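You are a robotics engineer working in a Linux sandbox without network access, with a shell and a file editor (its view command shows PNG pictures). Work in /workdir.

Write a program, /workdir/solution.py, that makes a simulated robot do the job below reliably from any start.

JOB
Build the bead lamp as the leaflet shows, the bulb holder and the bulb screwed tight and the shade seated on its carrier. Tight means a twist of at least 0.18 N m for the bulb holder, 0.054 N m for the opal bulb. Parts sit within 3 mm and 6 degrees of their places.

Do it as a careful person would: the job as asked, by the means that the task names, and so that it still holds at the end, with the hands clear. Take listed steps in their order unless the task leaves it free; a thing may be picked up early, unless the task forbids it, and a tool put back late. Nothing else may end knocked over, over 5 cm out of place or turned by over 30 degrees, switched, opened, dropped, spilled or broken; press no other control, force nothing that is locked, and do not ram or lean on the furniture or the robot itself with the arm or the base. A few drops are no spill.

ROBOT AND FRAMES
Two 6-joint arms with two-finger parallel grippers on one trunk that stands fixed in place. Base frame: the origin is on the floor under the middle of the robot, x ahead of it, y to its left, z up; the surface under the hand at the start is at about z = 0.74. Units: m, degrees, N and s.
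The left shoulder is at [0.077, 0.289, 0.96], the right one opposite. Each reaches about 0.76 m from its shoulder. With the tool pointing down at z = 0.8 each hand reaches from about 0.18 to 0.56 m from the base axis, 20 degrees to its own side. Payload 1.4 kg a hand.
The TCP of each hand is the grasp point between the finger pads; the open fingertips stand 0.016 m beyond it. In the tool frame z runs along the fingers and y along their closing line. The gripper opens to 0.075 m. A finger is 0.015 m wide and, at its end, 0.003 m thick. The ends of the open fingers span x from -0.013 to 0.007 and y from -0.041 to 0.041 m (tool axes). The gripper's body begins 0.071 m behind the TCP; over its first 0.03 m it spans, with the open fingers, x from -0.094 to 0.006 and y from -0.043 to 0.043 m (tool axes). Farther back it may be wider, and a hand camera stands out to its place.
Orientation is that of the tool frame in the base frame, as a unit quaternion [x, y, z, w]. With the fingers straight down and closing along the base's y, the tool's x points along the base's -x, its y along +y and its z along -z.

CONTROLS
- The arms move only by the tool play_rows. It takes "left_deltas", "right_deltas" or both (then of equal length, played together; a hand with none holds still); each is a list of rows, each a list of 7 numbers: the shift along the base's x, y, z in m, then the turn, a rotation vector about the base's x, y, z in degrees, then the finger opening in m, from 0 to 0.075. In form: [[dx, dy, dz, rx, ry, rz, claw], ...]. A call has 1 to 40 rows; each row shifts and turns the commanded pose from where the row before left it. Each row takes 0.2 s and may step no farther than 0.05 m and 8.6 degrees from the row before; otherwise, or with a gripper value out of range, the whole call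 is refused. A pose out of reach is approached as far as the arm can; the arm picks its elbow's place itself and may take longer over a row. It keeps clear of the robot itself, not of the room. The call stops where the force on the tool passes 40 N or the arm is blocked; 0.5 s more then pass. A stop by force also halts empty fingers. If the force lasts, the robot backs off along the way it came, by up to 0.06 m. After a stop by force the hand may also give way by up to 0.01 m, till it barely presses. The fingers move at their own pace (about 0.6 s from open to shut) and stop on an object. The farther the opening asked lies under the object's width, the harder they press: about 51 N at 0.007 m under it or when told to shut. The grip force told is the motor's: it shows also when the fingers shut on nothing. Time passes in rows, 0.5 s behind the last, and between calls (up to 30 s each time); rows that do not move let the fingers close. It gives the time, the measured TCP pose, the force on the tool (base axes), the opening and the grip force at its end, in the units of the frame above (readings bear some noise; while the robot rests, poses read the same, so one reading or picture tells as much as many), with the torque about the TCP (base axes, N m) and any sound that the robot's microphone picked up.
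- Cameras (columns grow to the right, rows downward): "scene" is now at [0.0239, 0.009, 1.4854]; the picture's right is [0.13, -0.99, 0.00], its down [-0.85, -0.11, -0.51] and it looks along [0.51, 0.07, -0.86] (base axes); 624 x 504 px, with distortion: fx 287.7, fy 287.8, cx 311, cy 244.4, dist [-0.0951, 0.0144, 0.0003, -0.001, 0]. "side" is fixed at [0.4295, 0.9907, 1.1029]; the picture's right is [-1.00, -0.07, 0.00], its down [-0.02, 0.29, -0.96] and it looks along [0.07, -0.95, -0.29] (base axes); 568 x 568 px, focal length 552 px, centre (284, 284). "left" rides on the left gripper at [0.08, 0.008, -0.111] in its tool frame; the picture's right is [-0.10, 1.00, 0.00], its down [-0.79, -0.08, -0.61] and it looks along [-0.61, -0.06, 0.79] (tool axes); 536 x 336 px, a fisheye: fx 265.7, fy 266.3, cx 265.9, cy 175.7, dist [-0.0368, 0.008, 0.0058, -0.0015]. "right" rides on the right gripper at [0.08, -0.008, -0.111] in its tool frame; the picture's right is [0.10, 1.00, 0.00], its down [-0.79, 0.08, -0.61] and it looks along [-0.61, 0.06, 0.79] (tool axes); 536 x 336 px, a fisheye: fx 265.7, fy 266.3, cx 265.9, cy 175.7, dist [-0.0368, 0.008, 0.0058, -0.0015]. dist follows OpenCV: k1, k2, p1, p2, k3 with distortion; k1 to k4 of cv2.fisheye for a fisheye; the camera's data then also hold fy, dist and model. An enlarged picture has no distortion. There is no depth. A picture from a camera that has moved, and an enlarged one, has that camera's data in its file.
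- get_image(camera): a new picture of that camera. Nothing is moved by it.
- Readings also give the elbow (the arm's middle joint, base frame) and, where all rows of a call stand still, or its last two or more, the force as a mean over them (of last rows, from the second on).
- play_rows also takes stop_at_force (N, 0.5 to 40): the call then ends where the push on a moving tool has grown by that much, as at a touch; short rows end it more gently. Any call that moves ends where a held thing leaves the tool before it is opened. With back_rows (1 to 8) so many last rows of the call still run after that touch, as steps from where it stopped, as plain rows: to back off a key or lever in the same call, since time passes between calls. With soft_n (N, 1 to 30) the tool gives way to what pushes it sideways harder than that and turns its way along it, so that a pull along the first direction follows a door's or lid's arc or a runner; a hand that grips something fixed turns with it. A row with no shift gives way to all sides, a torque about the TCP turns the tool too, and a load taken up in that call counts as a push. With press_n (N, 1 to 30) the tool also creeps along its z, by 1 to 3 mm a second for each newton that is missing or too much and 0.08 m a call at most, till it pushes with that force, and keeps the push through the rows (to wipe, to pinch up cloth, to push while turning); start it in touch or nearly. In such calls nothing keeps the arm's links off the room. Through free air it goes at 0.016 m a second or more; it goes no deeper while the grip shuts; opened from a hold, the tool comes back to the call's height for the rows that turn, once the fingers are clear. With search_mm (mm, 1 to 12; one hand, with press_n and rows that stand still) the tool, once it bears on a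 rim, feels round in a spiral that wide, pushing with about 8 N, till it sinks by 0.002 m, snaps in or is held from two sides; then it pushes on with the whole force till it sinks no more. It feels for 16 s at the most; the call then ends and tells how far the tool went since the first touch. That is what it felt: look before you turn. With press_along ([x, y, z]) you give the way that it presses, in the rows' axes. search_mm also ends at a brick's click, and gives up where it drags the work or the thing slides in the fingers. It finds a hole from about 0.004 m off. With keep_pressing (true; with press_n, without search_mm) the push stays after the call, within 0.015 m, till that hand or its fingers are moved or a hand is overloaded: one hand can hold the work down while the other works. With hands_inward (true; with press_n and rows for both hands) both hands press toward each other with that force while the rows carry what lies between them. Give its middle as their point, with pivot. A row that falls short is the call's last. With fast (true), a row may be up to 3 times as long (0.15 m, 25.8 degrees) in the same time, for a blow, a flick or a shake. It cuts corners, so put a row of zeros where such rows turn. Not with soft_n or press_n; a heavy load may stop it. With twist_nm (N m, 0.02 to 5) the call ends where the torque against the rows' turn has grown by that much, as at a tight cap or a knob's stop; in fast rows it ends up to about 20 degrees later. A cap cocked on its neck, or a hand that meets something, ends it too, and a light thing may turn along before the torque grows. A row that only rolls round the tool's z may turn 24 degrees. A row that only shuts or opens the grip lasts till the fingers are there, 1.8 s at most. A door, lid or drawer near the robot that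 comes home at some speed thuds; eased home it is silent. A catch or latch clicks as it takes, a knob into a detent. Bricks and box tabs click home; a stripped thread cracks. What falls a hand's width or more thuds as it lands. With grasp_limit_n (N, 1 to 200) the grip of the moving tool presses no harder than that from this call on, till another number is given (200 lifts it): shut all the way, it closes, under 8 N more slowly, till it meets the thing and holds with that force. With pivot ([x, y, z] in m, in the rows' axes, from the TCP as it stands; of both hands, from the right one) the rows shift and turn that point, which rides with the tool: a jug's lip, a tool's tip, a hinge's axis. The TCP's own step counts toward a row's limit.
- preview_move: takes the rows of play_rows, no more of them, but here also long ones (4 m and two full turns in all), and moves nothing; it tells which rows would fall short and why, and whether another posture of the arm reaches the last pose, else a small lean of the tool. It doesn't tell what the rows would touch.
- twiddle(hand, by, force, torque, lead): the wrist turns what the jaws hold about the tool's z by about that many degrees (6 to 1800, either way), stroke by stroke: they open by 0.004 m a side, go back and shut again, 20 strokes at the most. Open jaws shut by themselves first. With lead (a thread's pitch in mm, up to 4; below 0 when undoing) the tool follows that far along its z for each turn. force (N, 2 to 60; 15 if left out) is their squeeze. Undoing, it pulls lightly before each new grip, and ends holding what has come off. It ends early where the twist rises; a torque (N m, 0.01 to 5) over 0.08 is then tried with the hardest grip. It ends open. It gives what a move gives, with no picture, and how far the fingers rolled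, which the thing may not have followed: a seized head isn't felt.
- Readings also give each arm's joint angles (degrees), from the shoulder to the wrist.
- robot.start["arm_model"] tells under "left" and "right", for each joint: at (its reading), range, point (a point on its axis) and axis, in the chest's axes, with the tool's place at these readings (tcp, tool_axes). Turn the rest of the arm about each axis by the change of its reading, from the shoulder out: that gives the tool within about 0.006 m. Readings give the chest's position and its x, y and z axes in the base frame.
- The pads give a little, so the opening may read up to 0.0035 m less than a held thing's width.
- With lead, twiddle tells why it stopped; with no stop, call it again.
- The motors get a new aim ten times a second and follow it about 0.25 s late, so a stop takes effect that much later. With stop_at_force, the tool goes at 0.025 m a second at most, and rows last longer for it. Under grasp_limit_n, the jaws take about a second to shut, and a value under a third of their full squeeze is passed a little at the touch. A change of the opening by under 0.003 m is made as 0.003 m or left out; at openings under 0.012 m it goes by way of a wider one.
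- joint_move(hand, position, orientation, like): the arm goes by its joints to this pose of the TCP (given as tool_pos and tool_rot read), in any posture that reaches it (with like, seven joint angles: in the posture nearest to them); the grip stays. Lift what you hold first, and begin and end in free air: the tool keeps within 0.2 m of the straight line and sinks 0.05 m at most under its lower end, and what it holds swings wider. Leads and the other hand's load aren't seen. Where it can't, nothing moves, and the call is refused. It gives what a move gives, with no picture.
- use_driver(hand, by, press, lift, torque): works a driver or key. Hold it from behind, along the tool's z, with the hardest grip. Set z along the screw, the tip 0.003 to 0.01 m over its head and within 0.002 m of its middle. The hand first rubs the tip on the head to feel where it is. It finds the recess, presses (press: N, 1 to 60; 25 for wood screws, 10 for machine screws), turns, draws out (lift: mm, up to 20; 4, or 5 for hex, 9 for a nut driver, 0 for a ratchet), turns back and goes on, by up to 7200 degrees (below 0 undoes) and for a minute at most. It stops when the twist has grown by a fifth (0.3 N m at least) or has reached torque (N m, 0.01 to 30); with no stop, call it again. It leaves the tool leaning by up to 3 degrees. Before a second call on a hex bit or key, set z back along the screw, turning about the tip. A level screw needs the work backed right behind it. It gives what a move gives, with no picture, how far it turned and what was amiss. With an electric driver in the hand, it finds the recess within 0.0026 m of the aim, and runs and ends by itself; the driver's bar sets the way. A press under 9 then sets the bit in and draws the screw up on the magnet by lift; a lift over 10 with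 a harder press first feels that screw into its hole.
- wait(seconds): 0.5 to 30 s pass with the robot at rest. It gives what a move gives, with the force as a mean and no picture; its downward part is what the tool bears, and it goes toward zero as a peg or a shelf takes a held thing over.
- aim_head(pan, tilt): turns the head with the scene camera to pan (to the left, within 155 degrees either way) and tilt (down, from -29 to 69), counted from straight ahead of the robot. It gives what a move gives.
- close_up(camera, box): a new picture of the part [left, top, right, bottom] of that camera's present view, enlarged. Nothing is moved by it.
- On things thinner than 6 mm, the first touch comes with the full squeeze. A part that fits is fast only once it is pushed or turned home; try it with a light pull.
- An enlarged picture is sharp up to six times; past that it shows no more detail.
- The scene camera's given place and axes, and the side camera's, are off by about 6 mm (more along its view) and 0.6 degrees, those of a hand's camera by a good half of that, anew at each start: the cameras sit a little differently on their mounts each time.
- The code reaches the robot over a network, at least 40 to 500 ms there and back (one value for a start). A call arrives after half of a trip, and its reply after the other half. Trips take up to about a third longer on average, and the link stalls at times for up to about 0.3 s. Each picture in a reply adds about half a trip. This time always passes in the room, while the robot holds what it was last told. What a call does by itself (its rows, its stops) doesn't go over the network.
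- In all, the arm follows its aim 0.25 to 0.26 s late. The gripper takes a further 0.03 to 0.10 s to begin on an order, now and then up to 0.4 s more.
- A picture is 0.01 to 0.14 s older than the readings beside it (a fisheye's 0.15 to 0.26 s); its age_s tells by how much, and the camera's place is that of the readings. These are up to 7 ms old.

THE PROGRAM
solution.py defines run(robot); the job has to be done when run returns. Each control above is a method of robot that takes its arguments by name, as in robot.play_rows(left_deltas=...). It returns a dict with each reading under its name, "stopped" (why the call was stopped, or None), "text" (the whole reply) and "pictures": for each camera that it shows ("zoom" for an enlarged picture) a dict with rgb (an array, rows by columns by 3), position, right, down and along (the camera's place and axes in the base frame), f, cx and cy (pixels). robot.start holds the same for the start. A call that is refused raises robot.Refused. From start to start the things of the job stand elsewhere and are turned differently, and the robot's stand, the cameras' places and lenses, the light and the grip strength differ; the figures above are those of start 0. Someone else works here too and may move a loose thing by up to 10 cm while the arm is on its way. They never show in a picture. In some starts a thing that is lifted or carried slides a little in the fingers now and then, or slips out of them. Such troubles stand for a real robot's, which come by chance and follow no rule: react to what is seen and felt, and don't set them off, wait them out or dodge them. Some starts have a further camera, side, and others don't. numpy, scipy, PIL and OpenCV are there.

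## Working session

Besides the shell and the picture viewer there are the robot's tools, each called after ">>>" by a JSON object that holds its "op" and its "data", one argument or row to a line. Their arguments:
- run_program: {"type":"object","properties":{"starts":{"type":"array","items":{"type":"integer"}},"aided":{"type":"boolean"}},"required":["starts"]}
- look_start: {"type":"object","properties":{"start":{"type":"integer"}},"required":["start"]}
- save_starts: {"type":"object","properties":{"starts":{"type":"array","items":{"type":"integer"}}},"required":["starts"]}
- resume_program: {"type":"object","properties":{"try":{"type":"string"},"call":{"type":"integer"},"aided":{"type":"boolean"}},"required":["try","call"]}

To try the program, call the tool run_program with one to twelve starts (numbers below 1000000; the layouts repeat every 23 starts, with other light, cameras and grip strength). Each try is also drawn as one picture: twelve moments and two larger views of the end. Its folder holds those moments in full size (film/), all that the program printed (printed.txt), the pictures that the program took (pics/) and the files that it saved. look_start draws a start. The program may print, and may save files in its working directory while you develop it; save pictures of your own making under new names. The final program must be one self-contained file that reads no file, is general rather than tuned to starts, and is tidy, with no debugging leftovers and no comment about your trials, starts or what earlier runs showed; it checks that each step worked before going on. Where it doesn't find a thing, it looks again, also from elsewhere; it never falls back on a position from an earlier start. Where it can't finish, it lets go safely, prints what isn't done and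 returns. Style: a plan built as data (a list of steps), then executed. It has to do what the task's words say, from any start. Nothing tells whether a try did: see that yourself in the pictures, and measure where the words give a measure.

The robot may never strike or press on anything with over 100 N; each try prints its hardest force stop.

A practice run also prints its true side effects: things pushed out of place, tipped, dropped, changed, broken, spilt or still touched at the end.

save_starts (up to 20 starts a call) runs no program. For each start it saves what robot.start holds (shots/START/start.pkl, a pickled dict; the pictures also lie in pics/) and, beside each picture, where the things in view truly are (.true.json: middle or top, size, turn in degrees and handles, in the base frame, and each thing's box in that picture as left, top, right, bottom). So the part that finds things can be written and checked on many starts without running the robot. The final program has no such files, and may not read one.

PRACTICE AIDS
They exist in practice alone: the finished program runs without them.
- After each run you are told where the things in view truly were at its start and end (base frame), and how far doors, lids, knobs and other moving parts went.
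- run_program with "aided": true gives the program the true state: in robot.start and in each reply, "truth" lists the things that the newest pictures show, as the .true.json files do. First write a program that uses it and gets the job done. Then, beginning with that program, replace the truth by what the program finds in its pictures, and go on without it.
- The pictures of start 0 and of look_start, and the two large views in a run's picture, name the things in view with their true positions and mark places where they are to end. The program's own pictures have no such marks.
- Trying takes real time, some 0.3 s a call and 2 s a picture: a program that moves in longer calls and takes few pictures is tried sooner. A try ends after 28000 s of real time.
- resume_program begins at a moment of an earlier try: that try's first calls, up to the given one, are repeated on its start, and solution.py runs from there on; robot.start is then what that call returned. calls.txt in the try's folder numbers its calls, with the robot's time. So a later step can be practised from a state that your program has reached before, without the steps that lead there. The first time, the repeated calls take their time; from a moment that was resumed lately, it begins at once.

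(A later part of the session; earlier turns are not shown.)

>>> {"op": "run_program", "data": {
  "starts": [23,24,25,26,27,28,29,30,31,32,33,34],
  "aided": true
}}

```text
start 23: the program ran to its end; ended at 15 s after 12 calls; force stops 0; side effects: none; picture: runs/011_start23/film.png
truly, at the start (base frame, m): weighted lamp foot middle [0.561, 0.004, 0.825], turned 55.0 degrees; blue lamp bead middle [0.383, 0.142, 0.759], turned 161.0 degrees; cream lamp bead middle [0.41, 0.046, 0.756], turned -107.0 degrees; red lamp bead middle [0.645, 0.151, 0.754], turned 28.0 degrees; green lamp bead middle [0.429, 0.227, 0.752], turned 80.0 degrees; brass shade carrier middle [0.385, 0.379, 0.748], turned -7.0 degrees; coiled rope shade middle [0.332, -0.139, 0.806], turned 79.0 degrees; bulb holder middle [0.293, 0.142, 0.753], turned 37.0 degrees; opal bulb middle [0.609, -0.236, 0.757], turned -102.0 degrees; drilled bulb block middle [0.52, -0.18, 0.751], turned -90.0 degrees
truly, at the end (base frame, m): weighted lamp foot middle [0.561, 0.004, 0.825], turned 55.0 degrees; blue lamp bead middle [0.383, 0.142, 0.759], turned 161.0 degrees; cream lamp bead middle [0.41, 0.046, 0.756], turned -107.0 degrees; red lamp bead middle [0.645, 0.151, 0.754], turned 28.0 degrees; green lamp bead middle [0.429, 0.227, 0.752], turned 80.0 degrees; brass shade carrier middle [0.385, 0.379, 0.748], turned -7.0 degrees; coiled rope shade middle [0.332, -0.139, 0.806], turned 79.0 degrees; bulb holder middle [0.293, 0.142, 0.753], turned 37.0 degrees; opal bulb middle [0.609, -0.236, 0.757], turned -102.0 degrees

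start 24: the program ran to its end; ended at 14 s after 12 calls; force stops 0; side effects: none; picture: runs/011_start24/film.png
truly, at the start (base frame, m): weighted lamp foot middle [0.34, -0.108, 0.825], turned 94.0 degrees; blue lamp bead middle [0.385, 0.278, 0.759], turned -54.0 degrees; cream lamp bead middle [0.496, 0.019, 0.756], turned -74.0 degrees; red lamp bead middle [0.374, 0.042, 0.754], turned -132.0 degrees; green lamp bead middle [0.28, 0.031, 0.752], turned 54.0 degrees; brass shade carrier middle [0.415, 0.486, 0.748], turned -166.0 degrees; coiled rope shade middle [0.533, -0.38, 0.806], turned 120.0 degrees; bulb holder middle [0.489, 0.092, 0.753], turned 20.0 degrees; opal bulb middle [0.469, -0.099, 0.765], turned 108.0 degrees; drilled bulb block middle [0.463, -0.147, 0.751], turned -100.0 degrees
truly, at the end (base frame, m): weighted lamp foot middle [0.34, -0.108, 0.825], turned 94.0 degrees; blue lamp bead middle [0.385, 0.278, 0.759], turned -54.0 degrees; cream lamp bead middle [0.496, 0.019, 0.756], turned -74.0 degrees; red lamp bead middle [0.374, 0.042, 0.754], turned -132.0 degrees; green lamp bead middle [0.28, 0.031, 0.752], turned 54.0 degrees; brass shade carrier middle [0.415, 0.486, 0.748], turned -166.0 degrees; coiled rope shade middle [0.533, -0.38, 0.806], turned 120.0 degrees; bulb holder middle [0.489, 0.092, 0.753], turned 20.0 degrees; opal bulb middle [0.469, -0.099, 0.765], turned 108.0 degrees; drilled bulb block middle [0.463, -0.147, 0.751], turned -100.0 degrees

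start 25: the program ran to its end; ended at 14 s after 12 calls; force stops 0; side effects: none; picture: runs/011_start25/film.png
truly, at the start (base frame, m): weighted lamp foot middle [0.574, 0.014, 0.825], turned -63.0 degrees; blue lamp bead middle [0.408, 0.135, 0.759], turned 105.0 degrees; cream lamp bead middle [0.505, 0.212, 0.756], turned -119.0 degrees; red lamp bead middle [0.618, 0.197, 0.754], turned -54.0 degrees; green lamp bead middle [0.396, 0.047, 0.752], turned 124.0 degrees; brass shade carrier middle [0.422, 0.38, 0.748], turned 11.0 degrees; coiled rope shade middle [0.441, -0.315, 0.806], turned -163.0 degrees; bulb holder middle [0.349, -0.049, 0.753], turned -152.0 degrees; opal bulb middle [0.747, -0.127, 0.757], turned 142.0 degrees; drilled bulb block middle [0.57, -0.13, 0.751], turned -90.0 degrees
truly, at the end (base frame, m): weighted lamp foot middle [0.574, 0.014, 0.825], turned -63.0 degrees; blue lamp bead middle [0.408, 0.135, 0.759], turned 105.0 degrees; cream lamp bead middle [0.505, 0.212, 0.756], turned -119.0 degrees; red lamp bead middle [0.618, 0.197, 0.754], turned -54.0 degrees; green lamp bead middle [0.396, 0.047, 0.752], turned 124.0 degrees; brass shade carrier middle [0.422, 0.38, 0.748], turned 11.0 degrees; coiled rope shade middle [0.441, -0.315, 0.806], turned -163.0 degrees; bulb holder middle [0.349, -0.049, 0.753], turned -152.0 degrees; opal bulb middle [0.747, -0.127, 0.757], turned 142.0 degrees

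start 26: the program ran to its end; ended at 16 s after 12 calls; force stops 0; side effects: none; picture: runs/011_start26/film.png
truly, at the start (base frame, m): weighted lamp foot middle [0.495, 0.123, 0.825], turned 175.0 degrees; blue lamp bead middle [0.37, 0.364, 0.759], turned -16.0 degrees; cream lamp bead middle [0.457, 0.252, 0.756], turned -97.0 degrees; red lamp bead middle [0.284, 0.201, 0.754], turned -145.0 degrees; green lamp bead middle [0.536, 0.312, 0.752], turned -123.0 degrees; brass shade carrier middle [0.415, 0.577, 0.748], turned 116.0 degrees; coiled rope shade middle [0.527, -0.219, 0.806], turned 41.0 degrees; bulb holder middle [0.36, 0.148, 0.753], turned -136.0 degrees; opal bulb middle [0.297, -0.142, 0.757], turned -44.0 degrees; drilled bulb block middle [0.47, -0.03, 0.751], turned -90.0 degrees
truly, at the end (base frame, m): weighted lamp foot middle [0.495, 0.123, 0.825], turned 175.0 degrees; blue lamp bead middle [0.37, 0.364, 0.759], turned -16.0 degrees; cream lamp bead middle [0.457, 0.252, 0.756], turned -97.0 degrees; red lamp bead middle [0.284, 0.201, 0.754], turned -145.0 degrees; green lamp bead middle [0.536, 0.312, 0.752], turned -123.0 degrees; brass shade carrier middle [0.415, 0.577, 0.748], turned 116.0 degrees; coiled rope shade middle [0.527, -0.219, 0.806], turned 41.0 degrees; bulb holder middle [0.36, 0.148, 0.753], turned -136.0 degrees; opal bulb middle [0.297, -0.142, 0.757], turned -44.0 degrees

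start 27: the program ran to its end; ended at 14 s after 12 calls; force stops 0; side effects: none; picture: runs/011_start27/film.png
truly, at the start (base frame, m): weighted lamp foot middle [0.613, 0.02, 0.825], turned 29.0 degrees; blue lamp bead middle [0.378, 0.028, 0.759], turned -100.0 degrees; cream lamp bead middle [0.486, 0.201, 0.756], turned 135.0 degrees; red lamp bead middle [0.57, 0.253, 0.754], turned 109.0 degrees; green lamp bead middle [0.405, 0.158, 0.752], turned 71.0 degrees; brass shade carrier middle [0.465, 0.396, 0.748], turned 175.0 degrees; coiled rope shade middle [0.439, -0.233, 0.806], turned -86.0 degrees; bulb holder middle [0.456, -0.005, 0.753], turned -80.0 degrees; opal bulb middle [0.666, -0.169, 0.757], turned -168.0 degrees; drilled bulb block middle [0.57, -0.18, 0.751], turned -90.0 degrees
truly, at the end (base frame, m): weighted lamp foot middle [0.613, 0.02, 0.825], turned 29.0 degrees; blue lamp bead middle [0.378, 0.028, 0.759], turned -100.0 degrees; cream lamp bead middle [0.486, 0.201, 0.756], turned 135.0 degrees; red lamp bead middle [0.57, 0.253, 0.754], turned 109.0 degrees; green lamp bead middle [0.405, 0.158, 0.752], turned 71.0 degrees; brass shade carrier middle [0.465, 0.396, 0.748], turned 175.0 degrees; coiled rope shade middle [0.439, -0.233, 0.806], turned -86.0 degrees; bulb holder middle [0.456, -0.005, 0.753], turned -80.0 degrees; opal bulb middle [0.666, -0.169, 0.757], turned -168.0 degrees

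start 28: the program ran to its end; ended at 14 s after 12 calls; force stops 0; side effects: none; picture: runs/011_start28/film.png
truly, at the start (base frame, m): weighted lamp foot middle [0.463, 0.098, 0.825], turned -31.0 degrees; blue lamp bead middle [0.539, 0.269, 0.759], turned -180.0 degrees; cream lamp bead middle [0.35, 0.304, 0.756], turned -150.0 degrees; red lamp bead middle [0.446, 0.317, 0.754], turned 10.0 degrees; green lamp bead middle [0.594, 0.089, 0.752], turned 105.0 degrees; brass shade carrier middle [0.492, 0.568, 0.748], turned 96.0 degrees; coiled rope shade middle [0.525, -0.26, 0.806], turned 86.0 degrees; bulb holder middle [0.407, -0.045, 0.753], turned 150.0 degrees; opal bulb middle [0.351, -0.191, 0.757], turned -89.0 degrees; drilled bulb block middle [0.52, -0.08, 0.751], turned -90.0 degrees
truly, at the end (base frame, m): weighted lamp foot middle [0.463, 0.098, 0.825], turned -31.0 degrees; blue lamp bead middle [0.539, 0.269, 0.759], turned -180.0 degrees; cream lamp bead middle [0.35, 0.304, 0.756], turned -150.0 degrees; red lamp bead middle [0.446, 0.317, 0.754], turned 10.0 degrees; green lamp bead middle [0.594, 0.089, 0.752], turned 105.0 degrees; brass shade carrier middle [0.492, 0.568, 0.748], turned 96.0 degrees; coiled rope shade middle [0.525, -0.26, 0.806], turned 86.0 degrees; bulb holder middle [0.407, -0.045, 0.753], turned 150.0 degrees; opal bulb middle [0.351, -0.191, 0.757], turned -89.0 degrees

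start 29: the program ran to its end; ended at 19 s after 12 calls; force stops 0; side effects: none; picture: runs/011_start29/film.png
truly, at the start (base frame, m): weighted lamp foot middle [0.45, 0.12, 0.825], turned -90.0 degrees; blue lamp bead middle [0.288, 0.27, 0.759], turned 71.0 degrees; cream lamp bead middle [0.404, 0.233, 0.756], turned -7.0 degrees; red lamp bead middle [0.564, 0.26, 0.754], turned -97.0 degrees; green lamp bead middle [0.327, 0.068, 0.752], turned -104.0 degrees; brass shade carrier middle [0.4, 0.512, 0.748], turned -142.0 degrees; coiled rope shade middle [0.562, -0.247, 0.806], turned 131.0 degrees; bulb holder middle [0.582, 0.069, 0.753], turned -178.0 degrees; opal bulb middle [0.556, -0.062, 0.757], turned 22.0 degrees; drilled bulb block middle [0.47, -0.03, 0.751], turned -90.0 degrees
truly, at the end (base frame, m): weighted lamp foot middle [0.45, 0.12, 0.825], turned -90.0 degrees; blue lamp bead middle [0.288, 0.27, 0.759], turned 71.0 degrees; cream lamp bead middle [0.404, 0.233, 0.756], turned -7.0 degrees; red lamp bead middle [0.564, 0.26, 0.754], turned -97.0 degrees; green lamp bead middle [0.327, 0.068, 0.752], turned -104.0 degrees; brass shade carrier middle [0.4, 0.512, 0.748], turned -142.0 degrees; coiled rope shade middle [0.562, -0.247, 0.806], turned 131.0 degrees; bulb holder middle [0.582, 0.069, 0.753], turned -178.0 degrees; opal bulb middle [0.556, -0.062, 0.757], turned 22.0 degrees

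start 30: the program ran to its end; ended at 13 s after 12 calls; force stops 0; side effects: none; picture: runs/011_start30/film.png
truly, at the start (base frame, m): weighted lamp foot middle [0.593, 0.052, 0.825], turned -58.0 degrees; blue lamp bead middle [0.396, 0.17, 0.759], turned -17.0 degrees; cream lamp bead middle [0.543, 0.268, 0.756], turned -159.0 degrees; red lamp bead middle [0.549, 0.186, 0.754], turned -99.0 degrees; green lamp bead middle [0.44, 0.282, 0.752], turned -96.0 degrees; brass shade carrier middle [0.541, 0.444, 0.748], turned 130.0 degrees; coiled rope shade middle [0.514, -0.369, 0.806], turned -75.0 degrees; bulb holder middle [0.502, -0.101, 0.753], turned 62.0 degrees; opal bulb middle [0.75, -0.09, 0.757], turned -18.0 degrees
truly, at the end (base frame, m): weighted lamp foot middle [0.593, 0.052, 0.825], turned -58.0 degrees; blue lamp bead middle [0.396, 0.17, 0.759], turned -17.0 degrees; cream lamp bead middle [0.543, 0.268, 0.756], turned -159.0 degrees; red lamp bead middle [0.549, 0.186, 0.754], turned -99.0 degrees; green lamp bead middle [0.44, 0.282, 0.752], turned -96.0 degrees; brass shade carrier middle [0.541, 0.444, 0.748], turned 130.0 degrees; coiled rope shade middle [0.514, -0.369, 0.806], turned -75.0 degrees; bulb holder middle [0.502, -0.101, 0.753], turned 62.0 degrees; opal bulb middle [0.75, -0.09, 0.757], turned -18.0 degrees

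start 31: the program ran to its end; ended at 18 s after 12 calls; force stops 0; side effects: none; picture: runs/011_start31/film.png
truly, at the start (base frame, m): weighted lamp foot middle [0.513, 0.0, 0.825], turned 76.0 degrees; blue lamp bead middle [0.51, 0.248, 0.759], turned -88.0 degrees; cream lamp bead middle [0.532, 0.386, 0.756], turned -20.0 degrees; red lamp bead middle [0.387, 0.146, 0.754], turned -119.0 degrees; green lamp bead middle [0.419, -0.141, 0.752], turned 89.0 degrees; brass shade carrier middle [0.464, 0.541, 0.748], turned -11.0 degrees; coiled rope shade middle [0.432, -0.307, 0.806], turned -120.0 degrees; bulb holder middle [0.678, -0.358, 0.753], turned 22.0 degrees; opal bulb middle [0.688, -0.126, 0.757], turned 70.0 degrees; drilled bulb block middle [0.57, -0.13, 0.751], turned -90.0 degrees
truly, at the end (base frame, m): weighted lamp foot middle [0.513, 0.0, 0.825], turned 76.0 degrees; blue lamp bead middle [0.51, 0.248, 0.759], turned -88.0 degrees; cream lamp bead middle [0.532, 0.386, 0.756], turned -20.0 degrees; red lamp bead middle [0.387, 0.146, 0.754], turned -119.0 degrees; green lamp bead middle [0.419, -0.141, 0.752], turned 89.0 degrees; brass shade carrier middle [0.464, 0.541, 0.748], turned -11.0 degrees; coiled rope shade middle [0.432, -0.307, 0.806], turned -120.0 degrees; bulb holder middle [0.678, -0.358, 0.753], turned 22.0 degrees; opal bulb middle [0.688, -0.126, 0.757], turned 70.0 degrees

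start 32: the program ran to its end; ended at 23 s after 12 calls; force stops 0; side effects: none; picture: runs/011_start32/film.png
truly, at the start (base frame, m): weighted lamp foot middle [0.463, 0.089, 0.825], turned -167.0 degrees; blue lamp bead middle [0.421, 0.33, 0.759], turned -101.0 degrees; cream lamp bead middle [0.594, 0.15, 0.756], turned -53.0 degrees; red lamp bead middle [0.317, 0.189, 0.754], turned -153.0 degrees; green lamp bead middle [0.445, 0.209, 0.752], turned 77.0 degrees; brass shade carrier middle [0.453, 0.54, 0.748], turned -120.0 degrees; coiled rope shade middle [0.407, -0.22, 0.806], turned 6.0 degrees; bulb holder middle [0.431, -0.044, 0.753], turned -88.0 degrees; opal bulb middle [0.656, 0.0, 0.757], turned 91.0 degrees; drilled bulb block middle [0.52, -0.08, 0.751], turned -90.0 degrees
truly, at the end (base frame, m): weighted lamp foot middle [0.463, 0.089, 0.825], turned -167.0 degrees; blue lamp bead middle [0.421, 0.33, 0.759], turned -101.0 degrees; cream lamp bead middle [0.594, 0.15, 0.756], turned -53.0 degrees; red lamp bead middle [0.317, 0.189, 0.754], turned -153.0 degrees; green lamp bead middle [0.445, 0.209, 0.752], turned 77.0 degrees; brass shade carrier middle [0.453, 0.54, 0.748], turned -120.0 degrees; coiled rope shade middle [0.407, -0.22, 0.806], turned 6.0 degrees; bulb holder middle [0.431, -0.044, 0.753], turned -88.0 degrees; opal bulb middle [0.656, 0.0, 0.757], turned 91.0 degrees

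start 33: the program ran to its end; ended at 18 s after 12 calls; force stops 0; side effects: none; picture: runs/011_start33/film.png
truly, at the start (base frame, m): weighted lamp foot middle [0.425, 0.159, 0.825], turned -172.0 degrees; blue lamp bead middle [0.292, 0.274, 0.759], turned 53.0 degrees; cream lamp bead middle [0.606, 0.317, 0.756], turned 151.0 degrees; red lamp bead middle [0.276, 0.169, 0.754], turned -96.0 degrees; green lamp bead middle [0.614, 0.215, 0.752], turned -151.0 degrees; brass shade carrier middle [0.375, 0.443, 0.748], turned 164.0 degrees; coiled rope shade middle [0.469, -0.215, 0.806], turned -50.0 degrees; bulb holder middle [0.539, 0.128, 0.753], turned 124.0 degrees; opal bulb middle [0.458, -0.091, 0.757], turned 82.0 degrees; drilled bulb block middle [0.563, -0.035, 0.751], turned -116.0 degrees
truly, at the end (base frame, m): weighted lamp foot middle [0.425, 0.159, 0.825], turned -172.0 degrees; blue lamp bead middle [0.292, 0.274, 0.759], turned 53.0 degrees; cream lamp bead middle [0.606, 0.317, 0.756], turned 151.0 degrees; red lamp bead middle [0.276, 0.169, 0.754], turned -96.0 degrees; green lamp bead middle [0.614, 0.215, 0.752], turned -151.0 degrees; brass shade carrier middle [0.375, 0.443, 0.748], turned 164.0 degrees; coiled rope shade middle [0.469, -0.215, 0.806], turned -50.0 degrees; bulb holder middle [0.539, 0.128, 0.753], turned 124.0 degrees; opal bulb middle [0.458, -0.091, 0.757], turned 82.0 degrees

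start 34: the program ran to its end; ended at 16 s after 12 calls; force stops 0; side effects: none; picture: runs/011_start34/film.png
truly, at the start (base frame, m): weighted lamp foot middle [0.475, 0.134, 0.825], turned -179.0 degrees; blue lamp bead middle [0.277, 0.019, 0.759], turned 154.0 degrees; cream lamp bead middle [0.5, 0.265, 0.756], turned -10.0 degrees; red lamp bead middle [0.348, 0.211, 0.754], turned -18.0 degrees; green lamp bead middle [0.28, 0.36, 0.752], turned 148.0 degrees; brass shade carrier middle [0.447, 0.473, 0.748], turned 66.0 degrees; coiled rope shade middle [0.355, -0.336, 0.806], turned 130.0 degrees; bulb holder middle [0.387, -0.041, 0.753], turned -77.0 degrees; opal bulb middle [0.619, -0.059, 0.757], turned -70.0 degrees; drilled bulb block middle [0.47, -0.08, 0.751], turned -90.0 degrees; leaflet middle [0.76, 0.244, 0.873], turned -85.0 degrees
truly, at the end (base frame, m): weighted lamp foot middle [0.475, 0.134, 0.825], turned -179.0 degrees; blue lamp bead middle [0.277, 0.019, 0.759], turned 154.0 degrees; cream lamp bead middle [0.5, 0.265, 0.756], turned -10.0 degrees; red lamp bead middle [0.348, 0.211, 0.754], turned -18.0 degrees; green lamp bead middle [0.28, 0.36, 0.752], turned 148.0 degrees; brass shade carrier middle [0.447, 0.473, 0.748], turned 66.0 degrees; coiled rope shade middle [0.355, -0.336, 0.806], turned 130.0 degrees; bulb holder middle [0.387, -0.041, 0.753], turned -77.0 degrees; opal bulb middle [0.619, -0.059, 0.757], turned -70.0 degrees
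```

```bash
cd /workdir && ls && wc -l src/*.py exp/*.py && cat src/a_geom.py src/b_view.py src/c_shapes.py
```

```text
exp
log.txt
pics
runs
shots
solution.py
src
start0
tools
view
   83 src/a_geom.py
   75 src/b_view.py
  135 src/c_shapes.py
  179 src/d_fit.py
  271 src/e_arm.py
  124 src/f_room.py
  120 src/g_look.py
   31 src/h_scene.py
   75 src/i_grasp.py
   57 exp/collect.py
   59 exp/dev.py
   12 exp/e1.py
   24 exp/e2.py
    8 exp/e3.py
   82 exp/prims.py
    4 exp/watchdog.py
 1339 total
import itertools
import math
from functools import cached_property
import numpy as np
import cv2
from scipy import ndimage
from scipy.spatial import ConvexHull
from scipy.spatial.transform import Rotation

X, Y, UP = np.eye(3)
TABLE = 0.74


def unit(v):
    v = np.asarray(v, float)
    return v / np.maximum(np.linalg.norm(v, axis=-1, keepdims=True), 1e-12)


def rot(v):
    """Rotation matrices of rotation vectors (radians)."""
    v = np.asarray(v, float)
    return Rotation.from_rotvec(v.reshape(-1, 3)).as_matrix().reshape(v.shape + (3,))


def about(axis, angles):
    return rot(np.multiply.outer(angles, axis))


def rotvec(R):
    return Rotation.from_matrix(R.reshape(-1, 3, 3)).as_rotvec().reshape(R.shape[:-1])


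def pose(R=np.eye(3), p=np.zeros(3)):
    T = np.zeros(np.broadcast_shapes(np.shape(R)[:-2], np.shape(p)[:-1]) + (4, 4))
    T[..., :3, :3], T[..., :3, 3], T[..., 3, 3] = R, p, 1
    return T


def inv(T):
    R = np.swapaxes(T[..., :3, :3], -1, -2)
    return pose(R, -(R @ T[..., :3, 3:])[..., 0])


def apply(T, points):
    if T.ndim == 2:
        return np.asarray(points) @ T[:3, :3].T + T[:3, 3]
    return np.asarray(points) @ np.swapaxes(T[..., :3, :3], -1, -2) + T[..., None, :3, 3]


def shifted(T, shift):
    return pose(p=shift) @ T


def turned(T, R, point):
    """T turned by R about a point."""
    return pose(R, point - R @ point) @ T


def gap(A, B):
    """The shift and the turn that lead from pose A to pose B."""
    return np.r_[B[:3, 3] - A[:3, 3], rotvec(B[:3, :3] @ A[:3, :3].T)]


def line(A, B, count):
    """Poses on the straight way from A to B."""
    way = np.outer(np.linspace(0, 1, count), gap(A, B))
    return pose(rot(way[:, 3:]) @ A[:3, :3], A[:3, 3] + way[:, :3])


def angle(a, b):
    return math.degrees(math.acos(np.clip(unit(a) @ unit(b), -1, 1)))


def turn_onto(a, b):
    """The least rotation that takes direction a to b."""
    axis = np.cross(a, b)
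    if np.linalg.norm(axis) < 1e-9:
        axis = np.cross(a, [0.6, 0.8, 0.0])
    return rot(unit(axis) * math.radians(angle(a, b)))


class Trouble(Exception):
    """A step did not go as planned."""
from a_geom import *


# Log RGB to tones: brightness, red over green, green over blue.
TONES = np.array([[1 / 3, 2, 0], [1 / 3, -2, 2], [1 / 3, 0, -2]], np.float32)
EDGE = 0.025
# The range of each colour's tones, counted from the table's, just inside its outline.
COLOURS = {
    "brass": ((-1.1, 0.3, 0.7), (0.1, 0.8, 1.7)),
    "foot": ((-1.1, 0.42, 0.35), (0.0, 0.75, 0.85)),
    "blue": ((-1.0, -1.0, -1.4), (0.0, -0.1, -0.35)),
    "cream": ((-0.4, -0.08, -0.05), (0.6, 0.12, 0.22)),
    "red": ((-1.1, 0.5, -0.15), (-0.1, 1.6, 0.22)),
    "green": ((-1.0, -0.95, 0.05), (0.1, -0.28, 0.45)),
    "rope": ((-1.0, 0.18, 0.28), (-0.1, 0.42, 0.6)),
    "walnut": ((-1.3, 0.2, 0.15), (-0.35, 0.48, 0.45)),
    "black": ((-1.7, -0.08, -0.2), (-0.7, 0.15, 0.12)),
    "opal": ((-0.4, -0.15, -0.32), (0.7, 0.05, 0.03)),
    "steel": ((-0.9, -0.1, -0.15), (0.1, 0.15, 0.15)),
    "hole": ((-2.5, -1.5, -1.5), (-0.4, 2.0, 1.5)),
    "robot": ((-2.0, -0.3, -0.55), (-0.6, 0.08, 0.0)),
}


def likeness(tones, colour):
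    """How well tones suit a colour, from 0 to 1."""
    low, high = np.float32(COLOURS[colour])
    excess = np.maximum(np.maximum(low - tones, tones - high), 0) / np.float32([0.25, 0.12, 0.16])
    return np.exp(-0.5 * (excess ** 2).sum(-1))


class View:
    """A picture together with its camera. T maps camera axes to the world."""

    def __init__(self, picture, name="scene", table=None):
        self.name = name
        self.rgb = np.ascontiguousarray(picture["rgb"], np.uint8)
        self.height, self.width = self.rgb.shape[:2]
        R = np.array([picture["right"], picture["down"], picture["along"]], float).T
        self.given = pose(Rotation.from_matrix(R).as_matrix(), picture["position"])
        self.T = self.given.copy()
        self.f = float(picture["f"])
        self.focal = np.array([self.f, picture.get("fy", self.f)], float)
        self.centre = np.array([picture["cx"], picture["cy"]], float) - 0.5
        self.model = picture.get("model") if "dist" in picture else None
        self.dist = np.array(picture.get("dist", []), float)
        self.image = cv2.GaussianBlur(self.rgb.astype(np.float32), (0, 0), 0.6) + 12
        self.table = np.zeros(3, np.float32) if table is None else table

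    def tones(self, colours):
        """Colours of this picture as tones, counted from the table's."""
        return np.log(colours) @ TONES - self.table

    def pixels(self, Pc):
        """Pixels of points given in the camera's axes."""
        xy = Pc[..., :2] / np.maximum(Pc[..., 2:], 1e-3)
        if self.model == "fisheye":
            r = np.maximum(np.linalg.norm(Pc[..., :2], axis=-1, keepdims=True), 1e-9)
            t = np.minimum(np.arctan2(r, Pc[..., 2:]), 1.5)
            xy = Pc[..., :2] / r * t * np.polyval(np.r_[self.dist[::-1], 1.0], t * t)
        elif self.model:
            k1, k2, p1, p2, k3 = self.dist
            x, y = xy[..., 0], xy[..., 1]
            r2 = np.minimum(x * x + y * y, 4.0)
            s = 1 + r2 * (k1 + r2 * (k2 + r2 * k3))
            xy = np.stack([x * s + 2 * p1 * x * y + p2 * (r2 + 2 * x * x),
                           y * s + 2 * p2 * x * y + p1 * (r2 + 2 * y * y)], -1)
        return xy * self.focal + self.centre

    def project(self, P):
        return self.pixels(apply(inv(self.T), P))

    def inside(self, uv, margin=0.0):
        return ((uv[..., 0] >= margin) & (uv[..., 0] <= self.width - 1 - margin)
                & (uv[..., 1] >= margin) & (uv[..., 1] <= self.height - 1 - margin))
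from b_view import *


class Piece:
    """A convex piece of a thing, or (with facing) a flat mark on one such as a hole."""

    def __init__(self, points, colour, coarse=None, facing=None):
        self.points, self.colour, self.facing = np.asarray(points, float), colour, facing
        self.middle = (self.points.min(0) + self.points.max(0)) / 2
        self.radius = np.linalg.norm(self.points - self.middle, axis=1).max()
        if facing is None:
            self.hull = ConvexHull(self.points if coarse is None else coarse)
            self.planes = np.unique(self.hull.equations.round(5), axis=0)

    def dots(self):
        """Points spread evenly over its surface."""
        corners = self.hull.points[self.hull.simplices]
        dense = np.vstack([(corners * t + np.roll(corners, 1, 1) * (1 - t)).reshape(-1, 3) for t in np.arange(8) / 8])
        apart, chosen = np.linalg.norm(dense - self.middle, axis=1) + 1, []
        while apart.max() > max(0.008, 0.2 * self.radius):
            chosen.append(dense[apart.argmax()])
            apart = np.minimum(apart, np.linalg.norm(dense - chosen[-1], axis=1))
        return np.array(chosen)

    def hides(self, eye, points, margin):
        """Which of the points this piece, grown by margin, hides from the eye."""
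        n, d = self.planes[:, :3], self.planes[:, 3] - margin
        rays = points - eye
        speed = rays @ n.T
        t = -(n @ eye + d) / np.where(np.abs(speed) < 1e-12, 1e-12, speed)
        enter = np.where(speed < 0, t, 0.0).max(1)
        leave = np.where(speed >= 0, t, 1.0).min(1)
        return enter < np.minimum(leave, 1.0)


def rings(profile, count):
    a = np.arange(count) * 2 * np.pi / count
    return np.array([[r * c, r * s, z] for r, z in profile
                     for c, s in zip(np.cos(a), np.sin(a))]) / 1000


def lathe(profile, colour):
    """A turned piece from (radius, height) pairs in mm."""
    few = list(profile[::max(1, len(profile) // 7)]) + [profile[-1]]
    return Piece(rings(profile, 72), colour, rings(few, 16))


def disc(radius, z, colour, facing=1):
    return Piece(rings([(radius, z)], 72), colour, facing=np.array([0.0, 0.0, facing]))


def prism(outline, low, high, colour, turn=0.0):
    """An (x, z) outline in mm drawn out along y, then turned about z by degrees."""
    points = np.array([[x, y, z] for x, z in outline for y in (low, high)]) / 1000
    return Piece(points @ rot(UP * np.radians(turn)).T, colour)


def oval(radius, half, z, power, count=33):
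    a = np.linspace(-np.pi / 2, np.pi / 2, count)
    r, h = np.abs(np.cos(a)), np.abs(np.sin(a))
    s = (r ** power + h ** power) ** (-1 / power)
    return list(zip(np.maximum(radius * r * s, 0.01), z + half * np.sin(a) * s))


class Thing:
    """A rigid thing: its pieces and its pose T."""

    def __init__(self, name, pieces, T=None):
        self.name, self.pieces = name, pieces
        self.T = np.eye(4) if T is None else T.copy()
        corners = np.vstack([p.points for p in pieces])
        self.middle = (corners.min(0) + corners.max(0)) / 2
        self.radius = np.linalg.norm(corners - self.middle, axis=1).max()

    @cached_property
    def dots(self):
        return np.vstack([piece.dots() for piece in self.pieces if piece.facing is None])

    def distance(self, points, far=0.06):
        """How far the points lie outside it, up to far."""
        local = apply(inv(self.T), points)
        result = np.full(len(local), far)
        for piece in self.pieces:
            if piece.facing is None:
                near = ((local - piece.middle) ** 2).sum(1) < (piece.radius + far) ** 2
                if near.any():
                    outside = (local[near] @ piece.planes[:, :3].T + piece.planes[:, 3]).max(1)
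                    result[near] = np.minimum(result[near], outside)
        return result

    @property
    def centre(self):
        return apply(self.T, self.middle)

    @property
    def axis(self):
        return self.T[:3, 2]

    def at(self, z):
        """The point of its axis at this height (m) over its lower end."""
        return self.T[:3, 3] + z * self.T[:3, 2]


def bead(colour, radius, height):
    t = np.sin(np.linspace(-np.pi / 2, np.pi / 2, 29))
    r = (radius - 0.2) * (0.75 - 0.14 * t * t + 0.25 * np.sqrt(1 - np.abs(t) ** 4.7))
    return [lathe(list(zip(r, height / 2 * (1 + t))), colour),
            disc(5.45, height - 1.5, "hole"), disc(5.45, 1.5, "hole", -1)]


def carrier():
    pieces = [lathe([(13, 0), (13, 14.4), (12.3, 15.1)], "brass"), disc(5.3, 14.9, "hole")]
    for turn in (0, 90, 180, 270):
        pieces += [prism([(10, 0), (82.8, 0), (82.8, 2.6), (10, 2.6)], -3.9, 3.9, "brass", turn),
                   prism([(79.8, 2.6), (82.8, 0), (87, 12.6), (84, 13.1)], -3.9, 3.9, "brass", turn)]
    return pieces


# Each part stands on its z = 0, with z along its axis.
SHAPES = {
    "foot": [lathe([(64.8, 0), (65.8, 1), (65.8, 17), (64.3, 18.5), (8, 22)], "foot"),
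             lathe([(4.85, 22), (4.85, 169), (3.9, 170)], "brass")],
    "blue": bead("blue", 29, 38),
    "cream": bead("cream", 26, 33),
    "red": bead("red", 23, 29),
    "green": bead("green", 20, 24),
    "carrier": carrier(),
    "holder": [lathe([(10.3, 0), (13.3, 5.9), (13.3, 13)], "brass"),
               lathe([(13.1, 13), (13.1, 42)], "black"), disc(5.3, 0.9, "hole", -1)],
    "bulb": [lathe(oval(22.4, 22.4, 47.5, 2), "opal"), lathe([(7, 16.8), (8.9, 19.8), (12.4, 31)], "opal"),
             lathe([(3.5, 0), (6.7, 3), (6.7, 16.8)], "steel")],
    "shade": [lathe([(75.3, 0), (77.3, 3), (26.6, 116.4)], "rope"),
              lathe([(24, 116.4), (26.7, 130), (24.7, 132)], "rope"), disc(22.6, 132, "hole")],
    "block": [prism([(-30, 0), (30, 0), (30, 22), (-30, 22)], -30, 30, "walnut"), disc(7.5, 22, "hole")],
}
```

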